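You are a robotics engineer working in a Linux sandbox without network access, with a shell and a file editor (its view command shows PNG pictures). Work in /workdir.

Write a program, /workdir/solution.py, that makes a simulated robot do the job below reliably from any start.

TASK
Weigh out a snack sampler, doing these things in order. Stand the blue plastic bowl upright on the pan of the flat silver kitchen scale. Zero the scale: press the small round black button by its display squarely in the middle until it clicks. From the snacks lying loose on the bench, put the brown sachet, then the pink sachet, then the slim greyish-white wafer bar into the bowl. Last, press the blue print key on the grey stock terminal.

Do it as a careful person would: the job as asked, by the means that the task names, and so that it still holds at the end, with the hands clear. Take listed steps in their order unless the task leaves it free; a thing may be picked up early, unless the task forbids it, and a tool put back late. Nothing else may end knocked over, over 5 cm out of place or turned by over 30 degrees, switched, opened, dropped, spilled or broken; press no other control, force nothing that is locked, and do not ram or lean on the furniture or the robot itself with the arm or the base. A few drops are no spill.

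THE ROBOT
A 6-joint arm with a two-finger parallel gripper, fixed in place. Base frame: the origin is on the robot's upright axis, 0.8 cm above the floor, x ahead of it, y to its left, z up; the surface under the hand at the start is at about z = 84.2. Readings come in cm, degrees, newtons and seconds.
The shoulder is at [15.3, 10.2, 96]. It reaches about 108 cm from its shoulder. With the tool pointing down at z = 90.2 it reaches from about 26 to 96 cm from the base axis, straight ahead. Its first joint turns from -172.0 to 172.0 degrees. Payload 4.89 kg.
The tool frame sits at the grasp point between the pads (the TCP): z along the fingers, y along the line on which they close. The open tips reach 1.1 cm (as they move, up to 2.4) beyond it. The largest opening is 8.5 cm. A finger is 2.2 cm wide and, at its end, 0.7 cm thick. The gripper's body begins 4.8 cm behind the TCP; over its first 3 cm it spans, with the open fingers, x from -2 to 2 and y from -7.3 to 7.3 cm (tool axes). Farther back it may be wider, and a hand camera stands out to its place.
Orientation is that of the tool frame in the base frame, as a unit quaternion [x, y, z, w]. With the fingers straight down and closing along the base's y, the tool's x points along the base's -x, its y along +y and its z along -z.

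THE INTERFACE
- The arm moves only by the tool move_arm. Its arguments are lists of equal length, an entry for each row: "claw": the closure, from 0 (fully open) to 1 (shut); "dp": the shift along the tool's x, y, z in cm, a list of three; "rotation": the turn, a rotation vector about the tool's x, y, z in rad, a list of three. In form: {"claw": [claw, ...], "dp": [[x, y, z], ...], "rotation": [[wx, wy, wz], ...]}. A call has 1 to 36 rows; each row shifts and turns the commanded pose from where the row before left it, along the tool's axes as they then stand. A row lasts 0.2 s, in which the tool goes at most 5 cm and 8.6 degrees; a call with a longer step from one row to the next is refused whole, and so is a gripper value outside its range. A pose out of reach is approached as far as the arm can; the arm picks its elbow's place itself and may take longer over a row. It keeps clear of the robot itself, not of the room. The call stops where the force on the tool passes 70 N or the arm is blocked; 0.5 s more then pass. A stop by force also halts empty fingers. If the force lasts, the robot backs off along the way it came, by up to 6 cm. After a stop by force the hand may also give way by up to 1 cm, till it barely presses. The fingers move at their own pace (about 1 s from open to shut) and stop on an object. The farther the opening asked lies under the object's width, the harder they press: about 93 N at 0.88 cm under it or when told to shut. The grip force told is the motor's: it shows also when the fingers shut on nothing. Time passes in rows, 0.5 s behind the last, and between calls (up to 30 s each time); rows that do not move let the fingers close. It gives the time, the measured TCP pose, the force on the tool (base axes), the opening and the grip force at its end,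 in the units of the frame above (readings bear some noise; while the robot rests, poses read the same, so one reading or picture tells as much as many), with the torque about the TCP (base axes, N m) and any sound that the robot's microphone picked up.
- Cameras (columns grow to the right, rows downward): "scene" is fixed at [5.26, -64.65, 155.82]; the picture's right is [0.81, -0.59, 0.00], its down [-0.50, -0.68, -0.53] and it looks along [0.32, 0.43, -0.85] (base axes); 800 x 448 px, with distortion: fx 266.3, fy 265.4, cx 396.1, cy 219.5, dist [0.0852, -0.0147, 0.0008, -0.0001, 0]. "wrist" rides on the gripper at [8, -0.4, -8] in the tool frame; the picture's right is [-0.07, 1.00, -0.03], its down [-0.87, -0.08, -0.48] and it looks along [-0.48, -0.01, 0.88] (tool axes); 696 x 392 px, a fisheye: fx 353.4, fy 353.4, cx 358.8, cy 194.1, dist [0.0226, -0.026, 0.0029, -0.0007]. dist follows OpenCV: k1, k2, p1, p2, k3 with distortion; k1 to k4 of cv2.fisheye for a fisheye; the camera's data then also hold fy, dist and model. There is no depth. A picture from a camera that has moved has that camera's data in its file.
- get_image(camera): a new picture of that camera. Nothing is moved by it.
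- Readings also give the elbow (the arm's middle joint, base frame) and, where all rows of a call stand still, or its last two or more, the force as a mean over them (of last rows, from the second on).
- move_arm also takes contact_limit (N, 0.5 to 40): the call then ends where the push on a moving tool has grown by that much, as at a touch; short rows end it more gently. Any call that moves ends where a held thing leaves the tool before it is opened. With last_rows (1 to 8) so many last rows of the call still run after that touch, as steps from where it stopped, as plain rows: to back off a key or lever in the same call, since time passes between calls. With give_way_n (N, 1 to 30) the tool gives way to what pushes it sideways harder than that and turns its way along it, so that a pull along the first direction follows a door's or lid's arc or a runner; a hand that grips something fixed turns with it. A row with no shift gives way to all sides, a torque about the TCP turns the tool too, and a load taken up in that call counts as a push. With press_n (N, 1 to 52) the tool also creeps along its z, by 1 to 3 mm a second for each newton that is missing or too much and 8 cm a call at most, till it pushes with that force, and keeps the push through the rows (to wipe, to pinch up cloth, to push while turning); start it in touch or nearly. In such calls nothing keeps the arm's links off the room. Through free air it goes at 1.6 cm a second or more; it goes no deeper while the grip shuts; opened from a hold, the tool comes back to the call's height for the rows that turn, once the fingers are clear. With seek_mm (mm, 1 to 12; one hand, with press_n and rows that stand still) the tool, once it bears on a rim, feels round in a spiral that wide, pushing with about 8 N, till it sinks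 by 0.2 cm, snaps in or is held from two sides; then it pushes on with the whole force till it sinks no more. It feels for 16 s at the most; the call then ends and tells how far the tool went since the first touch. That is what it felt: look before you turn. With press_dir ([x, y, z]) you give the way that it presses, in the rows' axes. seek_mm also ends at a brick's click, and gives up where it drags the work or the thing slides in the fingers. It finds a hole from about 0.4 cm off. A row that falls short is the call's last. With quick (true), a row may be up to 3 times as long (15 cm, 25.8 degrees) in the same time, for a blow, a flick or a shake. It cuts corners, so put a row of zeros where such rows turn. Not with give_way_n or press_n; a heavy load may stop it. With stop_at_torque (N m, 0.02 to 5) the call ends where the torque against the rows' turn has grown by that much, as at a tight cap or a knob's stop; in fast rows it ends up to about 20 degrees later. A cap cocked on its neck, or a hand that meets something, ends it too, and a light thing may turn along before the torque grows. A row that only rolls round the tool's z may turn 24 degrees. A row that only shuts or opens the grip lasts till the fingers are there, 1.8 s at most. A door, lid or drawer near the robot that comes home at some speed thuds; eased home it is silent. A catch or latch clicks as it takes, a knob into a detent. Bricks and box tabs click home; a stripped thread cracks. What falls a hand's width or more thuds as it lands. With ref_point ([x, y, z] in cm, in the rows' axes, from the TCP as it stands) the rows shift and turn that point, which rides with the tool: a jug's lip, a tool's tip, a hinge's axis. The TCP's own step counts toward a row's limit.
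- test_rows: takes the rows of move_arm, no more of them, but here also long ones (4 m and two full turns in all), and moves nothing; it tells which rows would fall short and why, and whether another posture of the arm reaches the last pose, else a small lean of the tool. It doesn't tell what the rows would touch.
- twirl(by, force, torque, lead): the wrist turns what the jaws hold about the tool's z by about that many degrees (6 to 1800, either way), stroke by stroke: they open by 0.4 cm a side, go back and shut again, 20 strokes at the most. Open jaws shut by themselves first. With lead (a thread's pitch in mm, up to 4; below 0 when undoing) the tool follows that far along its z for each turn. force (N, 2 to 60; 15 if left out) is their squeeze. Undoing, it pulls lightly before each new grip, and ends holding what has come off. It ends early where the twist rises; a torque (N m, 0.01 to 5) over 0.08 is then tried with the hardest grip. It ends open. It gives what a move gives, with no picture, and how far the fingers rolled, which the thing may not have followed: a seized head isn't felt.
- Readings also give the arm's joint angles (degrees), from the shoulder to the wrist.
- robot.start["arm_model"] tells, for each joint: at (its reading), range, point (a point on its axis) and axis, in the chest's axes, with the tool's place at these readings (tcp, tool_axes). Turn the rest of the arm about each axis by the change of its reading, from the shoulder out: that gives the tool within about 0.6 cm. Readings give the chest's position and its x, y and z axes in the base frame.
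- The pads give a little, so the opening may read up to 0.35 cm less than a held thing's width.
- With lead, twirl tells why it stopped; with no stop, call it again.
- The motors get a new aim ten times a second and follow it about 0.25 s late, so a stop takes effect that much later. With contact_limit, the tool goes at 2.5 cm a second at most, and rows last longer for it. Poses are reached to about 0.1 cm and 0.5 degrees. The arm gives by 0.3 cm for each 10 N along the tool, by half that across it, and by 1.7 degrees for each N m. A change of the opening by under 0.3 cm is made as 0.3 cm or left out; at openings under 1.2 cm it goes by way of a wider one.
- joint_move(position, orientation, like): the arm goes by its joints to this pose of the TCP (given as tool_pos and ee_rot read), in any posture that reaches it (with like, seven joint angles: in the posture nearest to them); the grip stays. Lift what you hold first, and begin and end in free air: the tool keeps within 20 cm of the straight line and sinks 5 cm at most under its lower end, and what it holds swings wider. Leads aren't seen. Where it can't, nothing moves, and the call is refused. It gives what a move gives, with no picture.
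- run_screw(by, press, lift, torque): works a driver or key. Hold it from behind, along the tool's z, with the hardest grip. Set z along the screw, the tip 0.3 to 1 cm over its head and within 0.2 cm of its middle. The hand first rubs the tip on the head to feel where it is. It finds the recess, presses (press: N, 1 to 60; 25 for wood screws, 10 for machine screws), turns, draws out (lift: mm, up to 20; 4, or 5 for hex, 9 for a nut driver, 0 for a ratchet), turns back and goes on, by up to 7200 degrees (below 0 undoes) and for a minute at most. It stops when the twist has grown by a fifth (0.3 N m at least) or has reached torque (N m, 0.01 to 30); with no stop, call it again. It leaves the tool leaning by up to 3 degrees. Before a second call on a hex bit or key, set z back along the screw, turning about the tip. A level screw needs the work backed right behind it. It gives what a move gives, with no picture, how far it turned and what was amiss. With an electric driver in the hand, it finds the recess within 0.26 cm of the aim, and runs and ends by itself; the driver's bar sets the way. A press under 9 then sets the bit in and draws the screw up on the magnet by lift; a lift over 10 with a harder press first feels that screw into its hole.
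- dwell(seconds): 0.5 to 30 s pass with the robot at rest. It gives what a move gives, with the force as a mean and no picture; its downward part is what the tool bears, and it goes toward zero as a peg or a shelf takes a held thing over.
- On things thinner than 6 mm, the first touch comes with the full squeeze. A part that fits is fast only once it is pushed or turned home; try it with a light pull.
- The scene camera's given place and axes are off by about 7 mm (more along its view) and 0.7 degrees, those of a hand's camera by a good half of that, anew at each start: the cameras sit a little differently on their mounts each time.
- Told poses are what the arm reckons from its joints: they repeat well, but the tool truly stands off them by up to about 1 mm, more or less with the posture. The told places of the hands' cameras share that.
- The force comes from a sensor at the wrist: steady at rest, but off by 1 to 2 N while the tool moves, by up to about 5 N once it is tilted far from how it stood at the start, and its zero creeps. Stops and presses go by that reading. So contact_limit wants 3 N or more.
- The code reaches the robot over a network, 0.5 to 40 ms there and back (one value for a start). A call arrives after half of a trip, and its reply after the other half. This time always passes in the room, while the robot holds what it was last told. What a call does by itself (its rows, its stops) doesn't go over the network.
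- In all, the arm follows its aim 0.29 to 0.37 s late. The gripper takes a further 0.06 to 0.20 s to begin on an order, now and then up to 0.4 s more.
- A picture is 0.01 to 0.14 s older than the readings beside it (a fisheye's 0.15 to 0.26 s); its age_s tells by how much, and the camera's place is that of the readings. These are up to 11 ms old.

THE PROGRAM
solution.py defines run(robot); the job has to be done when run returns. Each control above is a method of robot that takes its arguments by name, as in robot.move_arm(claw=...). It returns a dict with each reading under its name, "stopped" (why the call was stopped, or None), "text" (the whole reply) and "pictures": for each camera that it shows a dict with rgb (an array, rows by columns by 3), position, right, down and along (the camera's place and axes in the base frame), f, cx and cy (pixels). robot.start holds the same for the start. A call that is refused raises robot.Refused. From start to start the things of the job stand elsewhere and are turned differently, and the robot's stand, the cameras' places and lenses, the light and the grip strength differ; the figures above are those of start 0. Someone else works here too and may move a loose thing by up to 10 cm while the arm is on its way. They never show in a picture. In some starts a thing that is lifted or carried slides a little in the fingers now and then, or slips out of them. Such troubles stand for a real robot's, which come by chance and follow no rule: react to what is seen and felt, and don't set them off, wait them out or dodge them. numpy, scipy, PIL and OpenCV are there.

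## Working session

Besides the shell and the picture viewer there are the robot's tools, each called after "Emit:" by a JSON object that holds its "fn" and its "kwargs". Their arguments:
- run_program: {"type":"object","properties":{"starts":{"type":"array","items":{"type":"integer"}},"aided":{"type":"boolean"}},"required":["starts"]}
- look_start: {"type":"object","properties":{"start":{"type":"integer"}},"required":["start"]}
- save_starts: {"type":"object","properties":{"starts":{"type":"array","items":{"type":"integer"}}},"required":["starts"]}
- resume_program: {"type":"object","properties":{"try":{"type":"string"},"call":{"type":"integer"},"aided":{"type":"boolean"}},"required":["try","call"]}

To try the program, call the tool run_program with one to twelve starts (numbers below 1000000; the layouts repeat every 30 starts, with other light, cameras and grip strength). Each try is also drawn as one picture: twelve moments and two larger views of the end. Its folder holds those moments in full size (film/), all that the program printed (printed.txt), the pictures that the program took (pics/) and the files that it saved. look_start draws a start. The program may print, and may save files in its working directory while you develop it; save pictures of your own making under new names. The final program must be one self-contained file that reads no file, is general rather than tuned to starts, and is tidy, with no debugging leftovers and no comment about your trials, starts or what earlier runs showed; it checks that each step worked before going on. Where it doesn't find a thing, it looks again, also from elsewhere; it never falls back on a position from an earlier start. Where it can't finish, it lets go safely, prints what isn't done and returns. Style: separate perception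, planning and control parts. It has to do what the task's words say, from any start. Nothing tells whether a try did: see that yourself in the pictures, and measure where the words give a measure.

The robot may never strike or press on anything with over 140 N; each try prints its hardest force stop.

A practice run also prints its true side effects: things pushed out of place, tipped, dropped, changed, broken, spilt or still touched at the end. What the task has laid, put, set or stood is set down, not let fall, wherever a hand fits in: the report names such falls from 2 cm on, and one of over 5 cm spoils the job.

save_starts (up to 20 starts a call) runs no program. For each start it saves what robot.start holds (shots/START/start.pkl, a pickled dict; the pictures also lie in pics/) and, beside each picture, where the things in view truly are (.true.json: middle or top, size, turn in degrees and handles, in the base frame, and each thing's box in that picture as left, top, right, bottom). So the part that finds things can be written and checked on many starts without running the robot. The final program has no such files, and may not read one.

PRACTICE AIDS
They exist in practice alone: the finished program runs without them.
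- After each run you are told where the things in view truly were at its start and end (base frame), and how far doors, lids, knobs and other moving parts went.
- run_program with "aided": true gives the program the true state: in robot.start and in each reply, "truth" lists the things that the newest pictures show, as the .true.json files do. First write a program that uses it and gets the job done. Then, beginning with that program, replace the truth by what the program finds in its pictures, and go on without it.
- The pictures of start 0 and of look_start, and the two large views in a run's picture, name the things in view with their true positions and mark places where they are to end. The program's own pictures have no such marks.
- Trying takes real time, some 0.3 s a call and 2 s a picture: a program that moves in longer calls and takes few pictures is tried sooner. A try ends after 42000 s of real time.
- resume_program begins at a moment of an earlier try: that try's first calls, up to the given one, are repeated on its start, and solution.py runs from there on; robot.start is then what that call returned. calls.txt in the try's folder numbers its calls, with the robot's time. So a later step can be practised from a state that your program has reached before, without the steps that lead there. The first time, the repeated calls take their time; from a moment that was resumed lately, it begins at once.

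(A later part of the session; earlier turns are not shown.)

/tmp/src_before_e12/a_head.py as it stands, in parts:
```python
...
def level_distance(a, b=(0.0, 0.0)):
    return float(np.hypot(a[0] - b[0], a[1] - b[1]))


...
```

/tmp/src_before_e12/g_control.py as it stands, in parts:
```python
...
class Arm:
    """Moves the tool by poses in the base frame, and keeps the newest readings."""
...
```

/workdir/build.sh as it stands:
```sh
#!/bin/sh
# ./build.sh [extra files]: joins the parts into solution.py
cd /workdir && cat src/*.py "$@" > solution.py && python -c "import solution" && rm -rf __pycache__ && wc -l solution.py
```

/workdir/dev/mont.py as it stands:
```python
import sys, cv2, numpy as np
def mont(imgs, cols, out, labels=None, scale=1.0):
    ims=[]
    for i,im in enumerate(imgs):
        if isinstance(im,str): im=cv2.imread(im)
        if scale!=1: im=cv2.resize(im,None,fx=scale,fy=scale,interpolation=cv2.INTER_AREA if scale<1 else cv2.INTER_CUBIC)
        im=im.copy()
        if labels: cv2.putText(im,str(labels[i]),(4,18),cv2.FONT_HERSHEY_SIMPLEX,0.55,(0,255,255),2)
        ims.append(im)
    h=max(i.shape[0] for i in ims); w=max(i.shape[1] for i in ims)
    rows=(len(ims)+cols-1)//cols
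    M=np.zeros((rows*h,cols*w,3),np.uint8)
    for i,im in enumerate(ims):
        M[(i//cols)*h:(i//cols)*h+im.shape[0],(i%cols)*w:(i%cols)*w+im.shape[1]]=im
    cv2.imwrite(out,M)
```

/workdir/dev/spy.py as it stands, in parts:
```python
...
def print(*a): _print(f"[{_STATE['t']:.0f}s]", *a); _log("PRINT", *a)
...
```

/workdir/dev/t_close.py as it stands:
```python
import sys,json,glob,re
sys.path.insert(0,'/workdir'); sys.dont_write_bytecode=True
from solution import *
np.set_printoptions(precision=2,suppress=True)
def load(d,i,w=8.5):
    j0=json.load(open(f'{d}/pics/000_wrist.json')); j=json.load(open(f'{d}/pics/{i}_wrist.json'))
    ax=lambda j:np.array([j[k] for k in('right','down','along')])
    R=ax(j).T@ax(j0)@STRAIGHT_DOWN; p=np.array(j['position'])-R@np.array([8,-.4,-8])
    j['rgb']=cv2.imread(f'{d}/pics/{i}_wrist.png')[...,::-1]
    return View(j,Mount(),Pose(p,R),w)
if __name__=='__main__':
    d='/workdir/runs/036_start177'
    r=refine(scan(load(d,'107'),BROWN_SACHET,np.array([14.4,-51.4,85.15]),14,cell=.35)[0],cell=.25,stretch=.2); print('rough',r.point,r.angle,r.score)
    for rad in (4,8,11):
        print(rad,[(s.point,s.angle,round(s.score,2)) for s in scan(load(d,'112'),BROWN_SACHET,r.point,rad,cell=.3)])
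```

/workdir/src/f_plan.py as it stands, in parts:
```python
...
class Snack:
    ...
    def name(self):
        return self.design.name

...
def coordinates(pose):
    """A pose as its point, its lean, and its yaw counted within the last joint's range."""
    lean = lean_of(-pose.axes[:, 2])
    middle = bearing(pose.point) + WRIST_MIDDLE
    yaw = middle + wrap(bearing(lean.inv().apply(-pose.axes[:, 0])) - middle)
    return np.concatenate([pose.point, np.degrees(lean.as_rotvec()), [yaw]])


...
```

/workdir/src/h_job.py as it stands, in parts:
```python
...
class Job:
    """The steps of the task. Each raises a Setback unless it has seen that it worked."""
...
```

View /workdir/view/a.png

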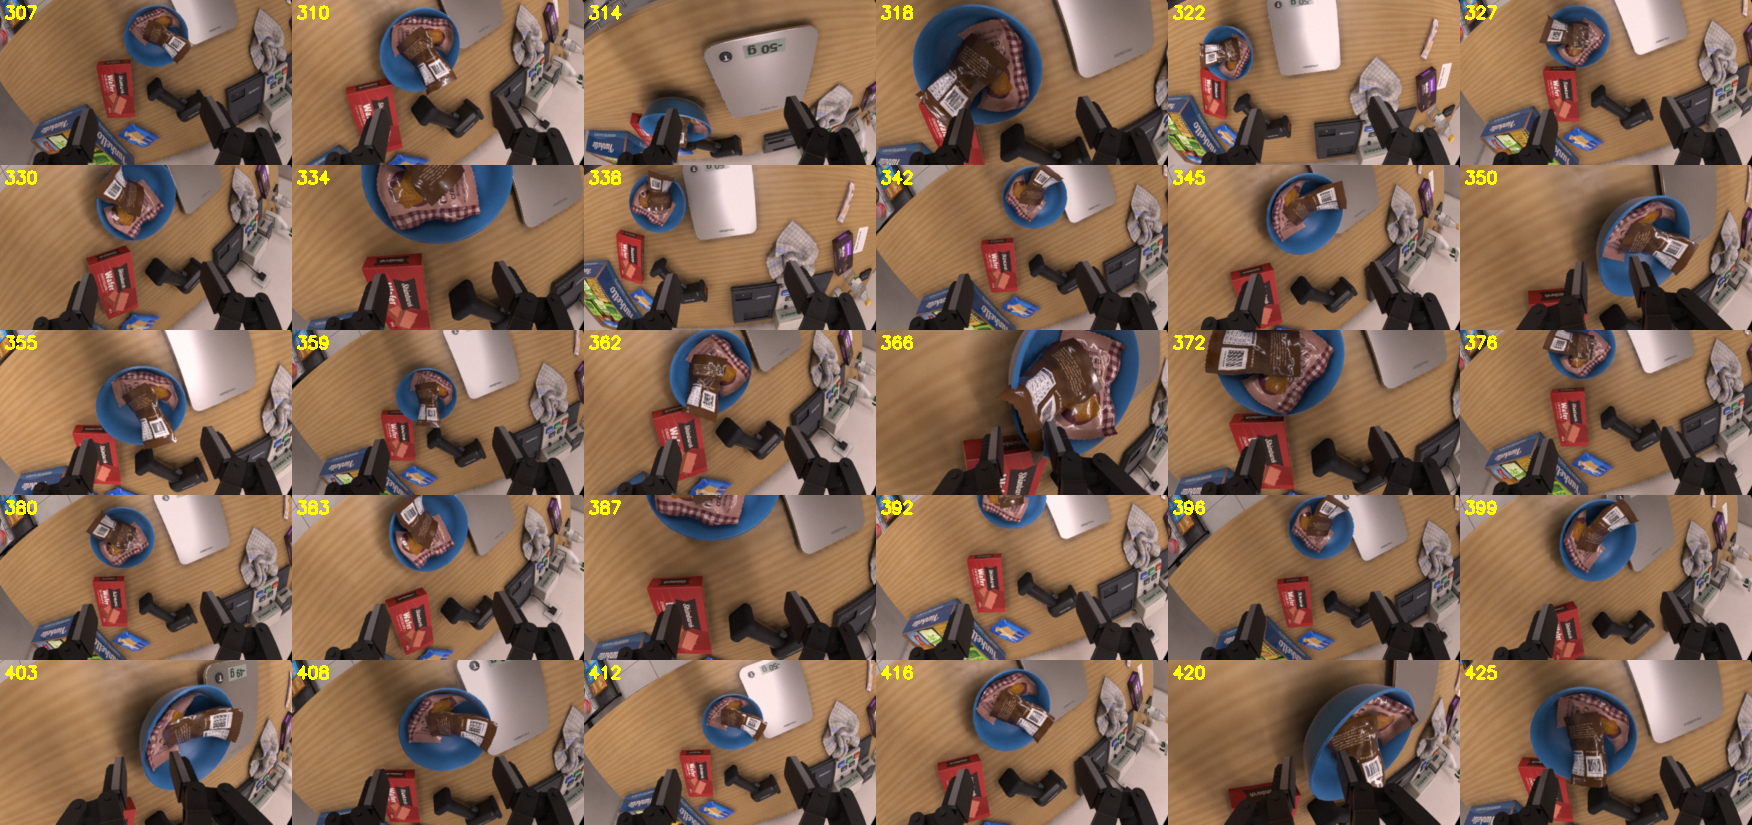

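```bash
cd /workdir && cat > dev/kick.py <<'E'


import inspect
_last = {}
_note0 = Arm._note


def _things(r):
    out = {}
    for t in r.get("truth", []) or []:
        for k, n in (("plastic bowl", "bowl"), ("cocoa", "brown"), ("sugar", "pink"), ("coconut", "bar")):
            if t["name"].startswith(k):
                out[n] = t
    return out


def _note(self, reply):
    now = _things(reply)
    names = [f.function for f in inspect.stack(0)[1:8]]
    if "bowl" in now:
        c = np.array(now["bowl"]["centre"] + [now["bowl"]["yaw"] * 0.06])
        if "c" in _last and _last.get("on") and np.linalg.norm(c - _last["c"]) > 0.16:
            tag = [n for n in names if n in ("feel", "grip", "move", "look", "lay_in_bowl", "look_into_bowl", "pinch", "carry", "release")]
            print("KICK", _last["on"], "/".join(tag), round(float(np.linalg.norm(c - _last["c"])), 1))
        _last["c"] = c
    _last["now"] = now
    return _note0(self, reply)


Arm._note = _note
_put0 = Job.put_in_bowl


def _put(self, snack):
    _last["on"] = snack.name[:5]
    _put0(self, snack)
    now = _last["now"]
    foot = now["bowl"]["foot_top_z"][0]
    k = {"brown": "brown", "pink ": "pink", "wafer": "bar"}[snack.name[:5]]
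    if k in now:
        t = now[k]
        _last.setdefault("z", []).append("%s z%.1f top%.1f off%.1f" % (k, t["centre"][2] - foot, t.get("top_z", foot) - foot, level_distance(t["centre"], now["bowl"]["centre"])))
    if k == "bar":
        print("; ".join(_last["z"]), "rim %.1f" % (now["bowl"]["foot_top_z"][1] - foot))


Job.put_in_bowl = _put
Job.press_print = lambda self: None
E
./build.sh dev/kick.py
```

```text
1457 solution.py
```

Emit:
{"fn": "run_program", "kwargs": {"starts": [171,183,184,185,193,195,197,198,205,194], "aided": true}}

```text
start 171: the program ran to its end; ended at 250 s after 188 calls; force stops 0; side effects: none; picture: runs/044_start171/film.png
truly, at the start (base frame, cm): plastic bowl middle [50.8, -21.8, 88.0], turned -103.0 degrees; kitchen scale pan top [42.0, -42.9, 86.8], turned -127.0 degrees; kitchen scale tare button middle [30.4, -41.0, 86.9], slid to -0.0 (shut 0.0, open 0.2); cocoa biscuit sachet middle [3.2, -67.2, 85.8], turned -25.0 degrees; sugar cracker sachet middle [69.6, 13.6, 85.8], turned 29.0 degrees; coconut wafer bar middle [80.4, 1.0, 85.9], turned -98.0 degrees; print key middle [80.5, -47.2, 89.3], slid to -0.0 (shut 0.0, open 0.3)
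truly, at the end (base frame, cm): plastic bowl middle [42.2, -43.0, 89.8], turned -105.0 degrees; kitchen scale pan top [42.0, -42.9, 86.8], turned -127.0 degrees; kitchen scale tare button middle [30.4, -41.0, 86.9], slid to -0.0 (shut 0.0, open 0.2); sugar cracker sachet middle [42.0, -43.0, 90.2]; coconut wafer bar middle [42.1, -42.9, 91.9]; print key middle [80.5, -47.2, 89.3], slid to -0.0 (shut 0.0, open 0.3); kitchen scale middle [40.6, -41.8, 85.9], turned -127.0 degrees; scanner trigger middle [52.7, -64.7, 88.3], slid to -0.0 (shut 0.0, open 0.4); barcode scanner middle [50.7, -65.2, 88.3], turned -99.0 degrees; checked cloth middle [69.0, -38.6, 87.0], its own corners [[75.8, -46.7, 85.2], [64.2, -47.7, 85.3], [59.3, -30.2, 85.2], [80.4, -38.9, 89.4]], 36% lying open; chocolate wafer box middle [35.5, -74.6, 86.6], turned -162.0 degrees; save key middle [83.4, -43.4, 89.3], slid to -0.0 (shut 0.0, open 0.3)
truly, parts that move: kitchen scale tare button slides from 0 (shut) to 2 (open) mm: -0 at the start, -0 to 2 on the way, -0 at the end; print key slides from 0 (shut) to 3 (open) mm: -0 at the start, -0 to -0 on the way, -0 at the end; scanner trigger slides from 0 (shut) to 4 (open) mm: -0 at the start, -0 to -0 on the way, -0 at the end; top bench drawer slides from 0 (shut) to 495 (open) mm: 0 at the start, 0 to 0 on the way, 0 at the end; save key slides from 0 (shut) to 3 (open) mm: -0 at the start, -0 to -0 on the way, -0 at the end; clear key slides from 0 (shut) to 3 (open) mm: -0 at the start, -0 to -0 on the way, -0 at the end; minus key slides from 0 (shut) to 3 (open) mm: -0 at the start, -0 to -0 on the way, -0 at the end; plus key slides from 0 (shut) to 3 (open) mm: -0 at the start, -0 to -0 on the way, -0 at the end
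Setback while trying to stand the bowl on the scale: the bowl isn't where it stood
brown z2.1 top3.9 off0.1; pink z3.5 top5.1 off0.2; bar z5.1 top6.5 off0.1 rim 6.1
All steps are done.

start 183: the program ran to its end; ended at 248 s after 189 calls; force stops 0; side effects: none; picture: runs/044_start183/film.png
truly, at the start (base frame, cm): plastic bowl middle [45.2, -17.6, 87.4], turned 96.0 degrees; kitchen scale pan top [37.9, -39.7, 86.1], turned -134.0 degrees; kitchen scale tare button middle [26.6, -36.4, 86.2], slid to -0.0 (shut 0.0, open 0.2); cocoa biscuit sachet middle [7.9, -56.0, 85.1], turned -61.0 degrees; sugar cracker sachet middle [91.3, 14.3, 85.1], turned -53.0 degrees; coconut wafer bar middle [58.5, -3.3, 85.2], turned 60.0 degrees; print key middle [74.9, -47.0, 88.6], slid to -0.0 (shut 0.0, open 0.3)
truly, at the end (base frame, cm): plastic bowl middle [36.7, -38.9, 89.2], turned 91.0 degrees; kitchen scale tare button middle [26.6, -36.4, 86.2], slid to -0.0 (shut 0.0, open 0.2); cocoa biscuit sachet middle [36.9, -39.0, 88.2]; sugar cracker sachet middle [36.6, -39.0, 89.5]; coconut wafer bar middle [37.1, -39.2, 91.1]; print key middle [74.9, -47.0, 88.6], slid to -0.0 (shut 0.0, open 0.3); kitchen scale middle [36.6, -38.5, 85.2], turned -134.0 degrees; scanner trigger middle [48.2, -63.1, 87.6], slid to -0.0 (shut 0.0, open 0.4); barcode scanner middle [46.4, -62.2, 87.6], turned -140.0 degrees; checked cloth middle [64.1, -37.5, 86.3], its own corners [[70.3, -46.1, 84.6], [58.6, -46.1, 84.7], [55.2, -28.2, 84.6], [75.5, -38.7, 88.7]], 36% lying open; chocolate wafer box middle [26.2, -69.5, 85.9], turned -91.0 degrees; save key middle [78.1, -43.5, 88.6], slid to -0.0 (shut 0.0, open 0.3)
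truly, parts that move: kitchen scale tare button slides from 0 (shut) to 2 (open) mm: -0 at the start, -0 to 2 on the way, -0 at the end; print key slides from 0 (shut) to 3 (open) mm: -0 at the start, -0 to -0 on the way, -0 at the end; scanner trigger slides from 0 (shut) to 4 (open) mm: -0 at the start, -0 to -0 on the way, -0 at the end; top bench drawer slides from 0 (shut) to 495 (open) mm: 0 at the start, 0 to 0 on the way, 0 at the end; save key slides from 0 (shut) to 3 (open) mm: -0 at the start, -0 to -0 on the way, -0 at the end; clear key slides from 0 (shut) to 3 (open) mm: -0 at the start, -0 to -0 on the way, -0 at the end; plus key slides from 0 (shut) to 3 (open) mm: -0 at the start, -0 to -0 on the way, -0 at the end; minus key slides from 0 (shut) to 3 (open) mm: -0 at the start, -0 to -0 on the way, -0 at the end
Setback while trying to stand the bowl on the scale: the bowl has been moved
KICK pink  move/lay_in_bowl 0.4
KICK wafer feel/lay_in_bowl 0.4
KICK wafer grip/lay_in_bowl 0.2
brown z2.1 top3.7 off0.1; pink z3.4 top5.0 off0.1; bar z5.0 top6.9 off0.5 rim 6.1
All steps are done.

start 184: the program ran to its end; ended at 243 s after 175 calls; force stops 0; side effects: none; picture: runs/044_start184/film.png
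truly, at the start (base frame, cm): plastic bowl middle [54.4, -5.9, 87.5], turned -73.0 degrees; kitchen scale pan top [38.7, -37.5, 86.3], turned -137.0 degrees; kitchen scale tare button middle [27.5, -33.7, 86.4], slid to -0.0 (shut 0.0, open 0.2); cocoa biscuit sachet middle [7.9, -59.6, 85.3], turned -113.0 degrees; sugar cracker sachet middle [85.3, 11.1, 85.3], turned 166.0 degrees; coconut wafer bar middle [67.9, 6.9, 85.4], turned -42.0 degrees; print key middle [75.3, -45.5, 88.8], slid to -0.0 (shut 0.0, open 0.3); scanner trigger middle [38.5, -60.5, 87.8], slid to -0.0 (shut 0.0, open 0.4); barcode scanner middle [37.3, -58.9, 87.8], turned -165.0 degrees; kitchen scale middle [37.4, -36.2, 85.4], turned -137.0 degrees; chocolate wafer box middle [26.0, -70.1, 86.1], turned -157.0 degrees; cheese cracker sachet middle [16.8, -87.0, 94.2], turned -137.0 degrees
truly, at the end (base frame, cm): plastic bowl middle [38.1, -37.4, 89.3], turned -78.0 degrees; kitchen scale tare button middle [27.5, -33.7, 86.4], slid to -0.0 (shut 0.0, open 0.2); sugar cracker sachet middle [38.0, -37.3, 89.7]; coconut wafer bar middle [38.1, -37.3, 91.3]; print key middle [75.3, -45.5, 88.8], slid to -0.0 (shut 0.0, open 0.3); kitchen scale middle [37.4, -36.2, 85.4], turned -137.0 degrees; barcode scanner middle [37.3, -58.9, 87.8], turned -165.0 degrees; checked cloth middle [64.9, -35.5, 86.5], its own corners [[70.7, -44.4, 84.8], [59.1, -43.8, 84.8], [56.5, -25.9, 84.8], [76.3, -37.2, 88.9]], 36% lying open; chocolate wafer box middle [26.0, -70.1, 86.1], turned -157.0 degrees; save key middle [78.7, -42.1, 88.8], slid to -0.0 (shut 0.0, open 0.3)
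truly, parts that move: kitchen scale tare button slides from 0 (shut) to 2 (open) mm: -0 at the start, -0 to 1.5 on the way, -0 at the end; print key slides from 0 (shut) to 3 (open) mm: -0 at the start, -0 to -0 on the way, -0 at the end; scanner trigger slides from 0 (shut) to 4 (open) mm: -0 at the start, -0 to -0 on the way, -0 at the end; top bench drawer slides from 0 (shut) to 495 (open) mm: 0 at the start, 0 to 0 on the way, 0 at the end; save key slides from 0 (shut) to 3 (open) mm: -0 at the start, -0 to -0 on the way, -0 at the end; clear key slides from 0 (shut) to 3 (open) mm: -0 at the start, -0 to -0 on the way, -0 at the end; plus key slides from 0 (shut) to 3 (open) mm: -0 at the start, -0 to -0 on the way, -0 at the end; minus key slides from 0 (shut) to 3 (open) mm: -0 at the start, -0 to -0 on the way, -0 at the end
KICK wafer grip/lay_in_bowl 0.2
brown z2.1 top3.9 off0.1; pink z3.5 top5.0 off0.1; bar z5.0 top6.4 off0.1 rim 6.1
All steps are done.

start 185: the program ran to its end; ended at 369 s after 696 calls; force stops 0; side effects: none; picture: runs/044_start185/film.png
truly, at the start (base frame, cm): plastic bowl middle [42.9, -21.4, 87.6], turned -24.0 degrees; kitchen scale pan top [36.3, -42.1, 86.3], turned -132.0 degrees; kitchen scale tare button middle [24.9, -39.3, 86.4], slid to -0.0 (shut 0.0, open 0.2); cocoa biscuit sachet middle [16.0, -49.8, 85.3], turned 69.0 degrees; sugar cracker sachet middle [92.0, 5.4, 85.3], turned 31.0 degrees; coconut wafer bar middle [53.9, -4.0, 85.4], turned 31.0 degrees; print key middle [73.6, -48.5, 88.8], slid to -0.0 (shut 0.0, open 0.3)
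truly, at the end (base frame, cm): plastic bowl middle [36.4, -42.1, 89.4], turned -22.0 degrees; kitchen scale pan top [36.3, -42.1, 86.3], turned -132.0 degrees; kitchen scale tare button middle [24.9, -39.3, 86.4], slid to -0.0 (shut 0.0, open 0.2); cocoa biscuit sachet middle [36.5, -42.1, 88.4]; sugar cracker sachet middle [36.1, -41.9, 89.7]; coconut wafer bar middle [36.5, -42.1, 91.2]; print key middle [73.6, -48.5, 88.8], slid to -0.0 (shut 0.0, open 0.3); kitchen scale middle [35.0, -40.9, 85.4], turned -132.0 degrees; scanner trigger middle [44.1, -65.6, 87.8], slid to -0.0 (shut 0.0, open 0.4); barcode scanner middle [42.5, -64.3, 87.8], turned -153.0 degrees; checked cloth middle [62.6, -39.2, 86.5], its own corners [[69.0, -47.7, 84.8], [57.4, -48.0, 84.9], [53.5, -30.2, 84.8], [74.1, -40.2, 88.9]], 36% lying open; save key middle [76.8, -44.9, 88.8], slid to -0.0 (shut 0.0, open 0.3); chocolate wafer box middle [23.9, -79.8, 86.1], turned -133.0 degrees
truly, parts that move: kitchen scale tare button slides from 0 (shut) to 2 (open) mm: -0 at the start, -0 to 1.6 on the way, -0 at the end; print key slides from 0 (shut) to 3 (open) mm: -0 at the start, -0 to -0 on the way, -0 at the end; scanner trigger slides from 0 (shut) to 4 (open) mm: -0 at the start, -0 to -0 on the way, -0 at the end; top bench drawer slides from 0 (shut) to 495 (open) mm: 0 at the start, 0 to 0 on the way, 0 at the end; save key slides from 0 (shut) to 3 (open) mm: -0 at the start, -0 to -0 on the way, -0 at the end; clear key slides from 0 (shut) to 3 (open) mm: -0 at the start, -0 to -0 on the way, -0 at the end; plus key slides from 0 (shut) to 3 (open) mm: -0 at the start, -0 to -0 on the way, -0 at the end; minus key slides from 0 (shut) to 3 (open) mm: -0 at the start, -0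 to -0 on the way, -0 at the end
Setback while trying to put the pink sachet into the bowl: the pink sachet isn't where it was seen
Setback while trying to put the pink sachet into the bowl: the arm fell short
Setback while trying to put the pink sachet into the bowl: the arm fell short
Setback while trying to put the pink sachet into the bowl: the arm fell short
Setback while trying to put the pink sachet into the bowl: the arm fell short
Setback while trying to put the pink sachet into the bowl: the arm fell short
Setback while trying to put the pink sachet into the bowl: the arm fell short
brown z2.1 top3.8 off0.1; pink z3.4 top5.2 off0.3; bar z4.9 top6.7 off0.1 rim 6.1
All steps are done.

start 193: the program ran to its end; ended at 251 s after 175 calls; force stops 0; side effects: none; picture: runs/044_start193/film.png
truly, at the start (base frame, cm): plastic bowl middle [49.2, -22.7, 88.8], turned -6.0 degrees; kitchen scale pan top [39.3, -44.7, 87.5], turned -131.0 degrees; kitchen scale tare button middle [27.8, -42.0, 87.6], slid to -0.0 (shut 0.0, open 0.2); cocoa biscuit sachet middle [16.1, -68.6, 86.5], turned -155.0 degrees; sugar cracker sachet middle [65.8, 3.9, 86.5], turned 160.0 degrees; coconut wafer bar middle [79.8, 1.7, 86.6], turned 145.0 degrees; print key middle [77.5, -51.7, 90.0], slid to -0.0 (shut 0.0, open 0.3); kitchen scale middle [37.9, -43.5, 86.6], turned -131.0 degrees
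truly, at the end (base frame, cm): plastic bowl middle [38.6, -45.3, 90.6], turned -13.0 degrees; kitchen scale tare button middle [27.8, -42.0, 87.6], slid to -0.0 (shut 0.0, open 0.2); cocoa biscuit sachet middle [38.6, -45.0, 89.6]; sugar cracker sachet middle [38.7, -45.3, 90.9]; coconut wafer bar middle [38.7, -45.2, 92.4]; print key middle [77.5, -51.7, 90.0], slid to -0.0 (shut 0.0, open 0.3); kitchen scale middle [37.9, -43.5, 86.6], turned -131.0 degrees; scanner trigger middle [49.9, -64.5, 89.0], slid to -0.0 (shut 0.0, open 0.4); barcode scanner middle [47.9, -64.7, 89.0], turned -108.0 degrees; checked cloth middle [66.6, -42.3, 87.7], its own corners [[72.9, -50.9, 86.0], [61.3, -51.0, 86.1], [57.6, -33.2, 86.0], [78.0, -43.4, 90.1]], 36% lying open; chocolate wafer box middle [29.8, -84.0, 87.3], turned -122.0 degrees; save key middle [80.8, -48.2, 90.0], slid to -0.0 (shut 0.0, open 0.3)
truly, parts that move: kitchen scale tare button slides from 0 (shut) to 2 (open) mm: -0 at the start, -0 to 2 on the way, -0 at the end; print key slides from 0 (shut) to 3 (open) mm: -0 at the start, -0 to -0 on the way, -0 at the end; scanner trigger slides from 0 (shut) to 4 (open) mm: -0 at the start, -0 to -0 on the way, -0 at the end; top bench drawer slides from 0 (shut) to 495 (open) mm: 0 at the start, 0 to 0 on the way, 0 at the end; save key slides from 0 (shut) to 3 (open) mm: -0 at the start, -0 to -0 on the way, -0 at the end; clear key slides from 0 (shut) to 3 (open) mm: -0 at the start, -0 to -0 on the way, -0 at the end; plus key slides from 0 (shut) to 3 (open) mm: -0 at the start, -0 to -0 on the way, -0 at the end
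KICK pink  grip/lay_in_bowl 0.3
KICK pink  move/lay_in_bowl 0.3
KICK wafer grip/lay_in_bowl 0.3
KICK wafer move/lay_in_bowl 0.2
brown z2.2 top4.0 off0.3; pink z3.5 top4.9 off0.1; bar z4.9 top6.6 off0.1 rim 6.1
All steps are done.

start 195: the program ran to its end; ended at 237 s after 175 calls; force stops 0; side effects: none; picture: runs/044_start195/film.png
truly, at the start (base frame, cm): plastic bowl middle [44.8, -9.3, 87.4], turned -8.0 degrees; kitchen scale pan top [36.8, -35.3, 86.1], turned -135.0 degrees; kitchen scale tare button middle [25.6, -31.9, 86.2], slid to -0.0 (shut 0.0, open 0.2); cocoa biscuit sachet middle [6.3, -58.1, 85.2], turned 100.0 degrees; sugar cracker sachet middle [93.6, 7.2, 85.2], turned -109.0 degrees; coconut wafer bar middle [62.0, -0.2, 85.2], turned 172.0 degrees; print key middle [74.4, -43.8, 88.6], slid to -0.0 (shut 0.0, open 0.3); checked cloth middle [63.8, -34.1, 86.4], its own corners [[69.8, -42.9, 84.6], [58.2, -42.6, 84.7], [55.1, -24.7, 84.6], [75.2, -35.5, 88.7]], 36% lying open; kitchen scale middle [35.5, -34.0, 85.2], turned -135.0 degrees; vanilla wafer box middle [78.8, -13.4, 85.9], turned -159.0 degrees; save key middle [77.8, -40.3, 88.6], slid to -0.0 (shut 0.0, open 0.3)
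truly, at the end (base frame, cm): plastic bowl middle [36.4, -35.1, 89.2], turned -6.0 degrees; kitchen scale tare button middle [25.6, -32.0, 86.2], slid to -0.0 (shut 0.0, open 0.2); cocoa biscuit sachet middle [36.4, -35.0, 88.3]; sugar cracker sachet middle [36.3, -35.2, 89.6]; coconut wafer bar middle [36.1, -35.2, 91.1]; print key middle [74.4, -43.8, 88.6], slid to -0.0 (shut 0.0, open 0.3); kitchen scale middle [35.6, -34.0, 85.2], turned -134.0 degrees; scanner trigger middle [40.0, -58.2, 87.6], slid to -0.0 (shut 0.0, open 0.4); barcode scanner middle [38.4, -57.0, 87.6], turned -151.0 degrees; checked cloth middle [63.8, -34.1, 86.4], its own corners [[69.8, -42.9, 84.6], [58.2, -42.6, 84.7], [55.1, -24.7, 84.6], [75.2, -35.5, 88.7]], 36% lying open; chocolate wafer box middle [23.5, -72.1, 85.9], turned -105.0 degrees; save key middle [77.8, -40.3, 88.6], slid to -0.0 (shut 0.0, open 0.3)
truly, parts that move: kitchen scale tare button slides from 0 (shut) to 2 (open) mm: -0 at the start, -0 to 1.2 on the way, -0 at the end; print key slides from 0 (shut) to 3 (open) mm: -0 at the start, -0 to -0 on the way, -0 at the end; save key slides from 0 (shut) to 3 (open) mm: -0 at the start, -0 to -0 on the way, -0 at the end; scanner trigger slides from 0 (shut) to 4 (open) mm: -0 at the start, -0 to -0 on the way, -0 at the end; clear key slides from 0 (shut) to 3 (open) mm: -0 at the start, -0 to -0 on the way, -0 at the end; top bench drawer slides from 0 (shut) to 495 (open) mm: 0 at the start, 0 to 0 on the way, 0 at the end; second bench drawer slides from 0 (shut) to 495 (open) mm: 0 at the start, 0 to 0 on the way, 0 at the end; plus key slides from 0 (shut) to 3 (open) mm: -0 at the start, -0 to -0 on the way, -0 at the end
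KICK wafer feel/lay_in_bowl 0.2
brown z2.2 top3.9 off0.2; pink z3.6 top5.2 off0.1; bar z5.0 top6.6 off0.3 rim 6.2
All steps are done.

start 197: the program ran to its end; ended at 231 s after 175 calls; force stops 0; side effects: none; picture: runs/044_start197/film.png
truly, at the start (base frame, cm): plastic bowl middle [51.1, -12.9, 88.5], turned 120.0 degrees; kitchen scale pan top [41.1, -32.8, 87.2], turned -127.0 degrees; kitchen scale tare button middle [29.5, -30.9, 87.3], slid to -0.0 (shut 0.0, open 0.2); cocoa biscuit sachet middle [23.8, -56.9, 86.3], turned -59.0 degrees; sugar cracker sachet middle [74.4, 19.4, 86.3], turned -53.0 degrees; coconut wafer bar middle [56.5, 8.0, 86.3], turned -41.0 degrees; print key middle [79.3, -37.6, 89.7], slid to -0.0 (shut 0.0, open 0.3)
truly, at the end (base frame, cm): plastic bowl middle [41.2, -33.0, 90.3], turned 121.0 degrees; kitchen scale pan top [41.1, -32.8, 87.2], turned -127.0 degrees; kitchen scale tare button middle [29.5, -30.9, 87.3], slid to -0.0 (shut 0.0, open 0.2); cocoa biscuit sachet middle [41.3, -33.0, 89.3]; sugar cracker sachet middle [41.9, -33.1, 90.7]; coconut wafer bar middle [41.2, -33.0, 92.2]; print key middle [79.3, -37.6, 89.7], slid to -0.0 (shut 0.0, open 0.3); kitchen scale middle [39.6, -31.8, 86.3], turned -127.0 degrees; barcode scanner middle [43.8, -53.2, 88.7], turned -84.0 degrees; checked cloth middle [67.9, -28.9, 87.4], its own corners [[74.6, -37.0, 85.7], [63.0, -37.8, 85.8], [58.3, -20.3, 85.7], [79.3, -29.3, 89.8]], 36% lying open; save key middle [82.3, -33.8, 89.7], slid to -0.0 (shut 0.0, open 0.3); chocolate wafer box middle [29.4, -72.2, 87.0], turned -130.0 degrees
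truly, parts that move: kitchen scale tare button slides from 0 (shut) to 2 (open) mm: -0 at the start, -0 to 2 on the way, -0 at the end; print key slides from 0 (shut) to 3 (open) mm: -0 at the start, -0 to -0 on the way, -0 at the end; scanner trigger slides from 0 (shut) to 4 (open) mm: -0 at the start, -0 to -0 on the way, -0 at the end; top bench drawer slides from 0 (shut) to 495 (open) mm: 0 at the start, 0 to 0 on the way, 0 at the end; save key slides from 0 (shut) to 3 (open) mm: -0 at the start, -0 to -0 on the way, -0 at the end; clear key slides from 0 (shut) to 3 (open) mm: -0 at the start, -0 to -0 on the way, -0 at the end; plus key slides from 0 (shut) to 3 (open) mm: -0 at the start, -0 to -0 on the way, -0 at the end; minus key slides from 0 (shut) to 3 (open) mm: -0 at the start, -0 to -0 on the way, -0 at the end
brown z2.2 top3.8 off0.1; pink z3.5 top5.4 off0.6; bar z5.0 top6.7 off0.0 rim 6.1
All steps are done.

start 198: the program ran to its end; ended at 236 s after 175 calls; force stops 0; side effects: none; picture: runs/044_start198/film.png
truly, at the start (base frame, cm): plastic bowl middle [50.0, -17.4, 88.1], turned 131.0 degrees; kitchen scale pan top [37.6, -38.9, 86.8], turned -133.0 degrees; kitchen scale tare button middle [26.2, -35.9, 86.9], slid to -0.0 (shut 0.0, open 0.2); cocoa biscuit sachet middle [19.5, -51.9, 85.9], turned -174.0 degrees; sugar cracker sachet middle [79.8, 8.4, 85.9], turned 7.0 degrees; coconut wafer bar middle [44.3, -6.7, 85.9], turned 149.0 degrees; print key middle [75.8, -43.5, 89.3], slid to -0.0 (shut 0.0, open 0.3); kitchen scale middle [36.3, -37.7, 85.9], turned -133.0 degrees; checked cloth middle [64.5, -34.7, 87.1], its own corners [[71.2, -42.9, 85.3], [59.6, -43.6, 85.4], [55.0, -26.0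, 85.3], [75.9, -35.2, 89.4]], 36% lying open; scanner trigger middle [47.7, -61.7, 88.3], slid to -0.0 (shut 0.0, open 0.4); barcode scanner middle [46.1, -60.4, 88.3], turned -154.0 degrees
truly, at the end (base frame, cm): plastic bowl middle [37.4, -38.8, 89.9], turned 130.0 degrees; kitchen scale tare button middle [26.2, -35.9, 86.9], slid to -0.0 (shut 0.0, open 0.2); sugar cracker sachet middle [37.3, -38.6, 90.3]; coconut wafer bar middle [37.5, -38.8, 92.0]; print key middle [75.8, -43.5, 89.3], slid to -0.0 (shut 0.0, open 0.3); kitchen scale middle [36.3, -37.7, 85.9], turned -133.0 degrees; scanner trigger middle [47.7, -61.7, 88.3], slid to -0.0 (shut 0.0, open 0.4); barcode scanner middle [46.1, -60.4, 88.3], turned -154.0 degrees; checked cloth middle [64.5, -34.7, 87.1], its own corners [[71.2, -42.9, 85.3], [59.6, -43.6, 85.4], [55.0, -26.0, 85.3], [75.9, -35.2, 89.4]], 36% lying open; save key middle [78.9, -39.8, 89.3], slid to -0.0 (shut 0.0, open 0.3)
truly, parts that move: kitchen scale tare button slides from 0 (shut) to 2 (open) mm: -0 at the start, -0 to 2 on the way, -0 at the end; print key slides from 0 (shut) to 3 (open) mm: -0 at the start, -0 to -0 on the way, -0 at the end; scanner trigger slides from 0 (shut) to 4 (open) mm: -0 at the start, -0 to -0 on the way, -0 at the end; top bench drawer slides from 0 (shut) to 495 (open) mm: 0 at the start, 0 to 0 on the way, 0 at the end; save key slides from 0 (shut) to 3 (open) mm: -0 at the start, -0 to -0 on the way, -0 at the end; clear key slides from 0 (shut) to 3 (open) mm: -0 at the start, -0 to -0 on the way, -0 at the end; plus key slides from 0 (shut) to 3 (open) mm: -0 at the start, -0 to -0 on the way, -0 at the end; minus key slides from 0 (shut) to 3 (open) mm: -0 at the start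, -0 to -0 on the way, -0 at the end
brown z2.2 top3.8 off0.1; pink z3.5 top5.0 off0.2; bar z5.2 top6.7 off0.1 rim 6.2
All steps are done.

start 205: the program ran to its end; ended at 224 s after 175 calls; force stops 0; side effects: none; picture: runs/044_start205/film.png
truly, at the start (base frame, cm): plastic bowl middle [47.6, -11.6, 88.8], turned -61.0 degrees; kitchen scale pan top [41.0, -33.3, 87.6], turned -127.0 degrees; kitchen scale tare button middle [29.4, -31.4, 87.7], slid to -0.0 (shut 0.0, open 0.2); cocoa biscuit sachet middle [23.5, -45.0, 86.6], turned 43.0 degrees; sugar cracker sachet middle [87.0, 15.1, 86.6], turned -30.0 degrees; coconut wafer bar middle [68.2, -1.1, 86.7], turned -148.0 degrees; print key middle [79.4, -38.9, 90.1], slid to -0.0 (shut 0.0, open 0.3); kitchen scale middle [39.6, -32.3, 86.7], turned -127.0 degrees; scanner trigger middle [49.7, -58.0, 89.1], slid to -0.0 (shut 0.0, open 0.4)
truly, at the end (base frame, cm): plastic bowl middle [40.6, -33.2, 90.6], turned -59.0 degrees; kitchen scale tare button middle [29.4, -31.4, 87.7], slid to -0.0 (shut 0.0, open 0.2); cocoa biscuit sachet middle [40.8, -33.2, 89.7]; sugar cracker sachet middle [40.6, -33.2, 91.0]; coconut wafer bar middle [40.7, -33.2, 92.6]; print key middle [79.4, -38.9, 90.1], slid to -0.0 (shut 0.0, open 0.3); kitchen scale middle [39.6, -32.3, 86.7], turned -127.0 degrees; barcode scanner middle [47.8, -57.6, 89.1], turned -125.0 degrees; checked cloth middle [68.1, -30.0, 87.8], its own corners [[74.8, -38.3, 86.0], [63.1, -38.9, 86.1], [58.7, -21.3, 86.0], [79.5, -30.6, 90.2]], 36% lying open; chocolate wafer box middle [30.9, -67.0, 87.4], turned -152.0 degrees; save key middle [82.5, -35.2, 90.1], slid to -0.0 (shut 0.0, open 0.3)
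truly, parts that move: kitchen scale tare button slides from 0 (shut) to 2 (open) mm: -0 at the start, -0 to 1.5 on the way, -0 at the end; print key slides from 0 (shut) to 3 (open) mm: -0 at the start, -0 to -0 on the way, -0 at the end; scanner trigger slides from 0 (shut) to 4 (open) mm: -0 at the start, -0 to -0 on the way, -0 at the end; top bench drawer slides from 0 (shut) to 495 (open) mm: 0 at the start, 0 to 0 on the way, 0 at the end; save key slides from 0 (shut) to 3 (open) mm: -0 at the start, -0 to -0 on the way, -0 at the end; clear key slides from 0 (shut) to 3 (open) mm: -0 at the start, -0 to -0 on the way, -0 at the end; plus key slides from 0 (shut) to 3 (open) mm: -0 at the start, -0 to -0 on the way, -0 at the end; ink pad lid turns from 0 (shut) to 170 (open) degrees: -0 at the start, -0 to -0 on the way, -0 at the end
KICK wafer grip/lay_in_bowl 0.3
brown z2.1 top3.8 off0.1; pink z3.4 top4.7 off0.0; bar z5.0 top6.7 off0.1 rim 6.1
All steps are done.

start 194: the program ran to its end; ended at 236 s after 175 calls; force stops 0; side effects: none; picture: runs/044_start194/film.png
truly, at the start (base frame, cm): plastic bowl middle [43.6, -17.9, 87.5], turned -44.0 degrees; kitchen scale pan top [36.2, -40.2, 86.3], turned -135.0 degrees; kitchen scale tare button middle [25.0, -36.6, 86.4], slid to -0.0 (shut 0.0, open 0.2); cocoa biscuit sachet middle [13.5, -59.2, 85.3], turned 121.0 degrees; sugar cracker sachet middle [83.6, 6.7, 85.3], turned 177.0 degrees; coconut wafer bar middle [64.8, -8.3, 85.4], turned -3.0 degrees; print key middle [74.2, -47.1, 88.8], slid to -0.0 (shut 0.0, open 0.3); kitchen scale middle [34.9, -38.9, 85.4], turned -135.0 degrees; checked cloth middle [63.5, -37.6, 86.5], its own corners [[69.7, -46.2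, 84.7], [58.0, -46.2, 84.8], [54.6, -28.4, 84.7], [74.9, -38.8, 88.9]], 36% lying open
truly, at the end (base frame, cm): plastic bowl middle [36.0, -40.3, 89.3], turned -44.0 degrees; kitchen scale pan top [36.2, -40.2, 86.3], turned -135.0 degrees; kitchen scale tare button middle [25.0, -36.6, 86.4], slid to -0.0 (shut 0.0, open 0.2); sugar cracker sachet middle [36.0, -40.4, 89.7]; coconut wafer bar middle [36.5, -40.4, 91.2]; print key middle [74.2, -47.1, 88.8], slid to -0.0 (shut 0.0, open 0.3); kitchen scale middle [34.9, -38.9, 85.4], turned -135.0 degrees; scanner trigger middle [41.8, -63.3, 87.8], slid to -0.0 (shut 0.0, open 0.4); barcode scanner middle [40.2, -62.0, 87.8], turned -151.0 degrees; checked cloth middle [63.5, -37.6, 86.5], its own corners [[69.7, -46.2, 84.7], [58.0, -46.2, 84.8], [54.6, -28.4, 84.7], [74.9, -38.8, 88.9]], 36% lying open; chocolate wafer box middle [27.3, -79.2, 86.1], turned -128.0 degrees; save key middle [77.5, -43.6, 88.8], slid to -0.0 (shut 0.0, open 0.3)
truly, parts that move: kitchen scale tare button slides from 0 (shut) to 2 (open) mm: -0 at the start, -0 to 0.8 on the way, -0 at the end; print key slides from 0 (shut) to 3 (open) mm: -0 at the start, -0 to -0 on the way, -0 at the end; scanner trigger slides from 0 (shut) to 4 (open) mm: -0 at the start, -0 to -0 on the way, -0 at the end; top bench drawer slides from 0 (shut) to 495 (open) mm: 0 at the start, 0 to 0 on the way, 0 at the end; save key slides from 0 (shut) to 3 (open) mm: -0 at the start, -0 to -0 on the way, -0 at the end; clear key slides from 0 (shut) to 3 (open) mm: -0 at the start, -0 to -0 on the way, -0 at the end; plus key slides from 0 (shut) to 3 (open) mm: -0 at the start, -0 to -0 on the way, -0 at the end; minus key slides from 0 (shut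) to 3 (open) mm: -0 at the start, -0 to -0 on the way, -0 at the end
KICK pink  move/lay_in_bowl 0.4
brown z2.1 top3.8 off0.2; pink z3.4 top4.7 off0.1; bar z4.9 top6.5 off0.5 rim 6.1
All steps are done.
```

```bash
cd /workdir && ./build.sh && awk '$1>=115{print $4}' runs/044_start185/calls.txt | uniq -c | awk '{printf "%s%s ", ($1>1?$1"x":""), substr($2,1,4)}' | cut -c1-1500; echo; cd dev && python - <<'E'
from t_close import *
import mont
d='/workdir/runs/044_start185'
fs=sorted(glob.glob(d+"/pics/*_wrist.png"))
fs=[f for f in fs if int(f.split('/')[-1][:3])>=140]
for f in fs[:22]:
    v=load(d,f.split('/')[-1][:3]); print(f.split('/')[-1][:3], coordinates(v.tool))
fs=fs[:6]+fs[14:20]
mont.mont(fs,4,"../view/a.png",[f.split('/')[-1][:3] for f in fs],0.5)
for f in sorted(glob.glob(d+"/pics/*true.json"))[-30:]:
    j=json.load(open(f)); j=j if isinstance(j,list) else j.get('things',j)
    for t in j:
        if isinstance(t,dict) and t['name'].startswith('sugar'): print(f.split('/')[-1][:3],t['centre'],end='; ')
E
```

```text
1409 solution.py
get_ test move dwel get_ test move dwel get_ move test move dwel get_ 29xtest move dwel get_ 35xtest 2xmove test move dwel get_ 31xtest move dwel get_ 35xtest 2xmove test move dwel get_ 31xtest move dwel get_ 35xtest 2xmove test move dwel get_ 31xtest move dwel get_ 35xtest 2xmove test move dwel get_ 31xtest move dwel get_ 35xtest 2xmove test move dwel get_ 31xtest move dwel get_ 35xtest 2xmove test move dwel get_ 31xtest move dwel get_ 35xtest 3xmove dwel get_ 2xmove dwel get_ move dwel get_ 6xmove dwel get_ test move dwel get_ test move dwel get_ test 4xmove dwel get_ 2xmove dwel get_ move dwel get_ 6xmove dwel get_ move 

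142 [ 79.74   5.52 108.88   1.68 -22.68   0.     4.08]
147 [ 90.19   4.85  90.23   0.13  -0.01   0.   -60.07]
152 [ 79.51   4.64 109.3    1.25 -21.15   0.     3.41]
185 [ 98.61   5.    90.39 -13.25  -7.38   0.   -61.19]
226 [ 86.99   3.58 108.45   1.01 -24.87   0.     2.46]
261 [ 98.59   5.14  90.4  -13.1   -7.35   0.   -60.63]
303 [ 86.95   3.54 108.46   1.1  -24.79   0.     2.31]
337 [ 98.65   5.12  90.38 -13.35  -7.4    0.   -60.53]
379 [ 86.89   3.64 108.45   0.66 -25.04   0.     2.5 ]
413 [ 98.67   5.11  90.41 -12.8   -7.5    0.   -60.96]
455 [ 87.05   3.57 108.46   1.09 -24.95   0.     2.22]
490 [ 98.62   5.1   90.35 -13.19  -7.23   0.   -60.72]
531 [ 86.97   3.52 108.44   1.19 -25.19   0.     2.51]
566 [ 98.56   5.07  90.39 -13.22  -7.06   0.   -61.15]
607 [ 87.04   3.58 108.48   1.   -25.06   0.     2.21]
642 [ 98.6    5.13  90.34 -13.17  -7.21   0.   -60.7 ]
683 [100.09   5.32  86.84 -12.79  -7.57   0.   -59.49]
687 [ 95.51   5.06  98.19 -12.81  -7.57   0.   -59.48]
690 [ 35.58 -42.08  97.89  -0.24  -0.05   0.    -4.33]
699 [ 36.77 -42.45 104.07   0.09   0.21  -0.   -48.91]
703 [ 50.81  -3.75 112.27  -0.41   0.21   0.    -3.95]
708 [ 54.02  -4.22  90.43   0.23  -0.14   0.   -59.54]
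```

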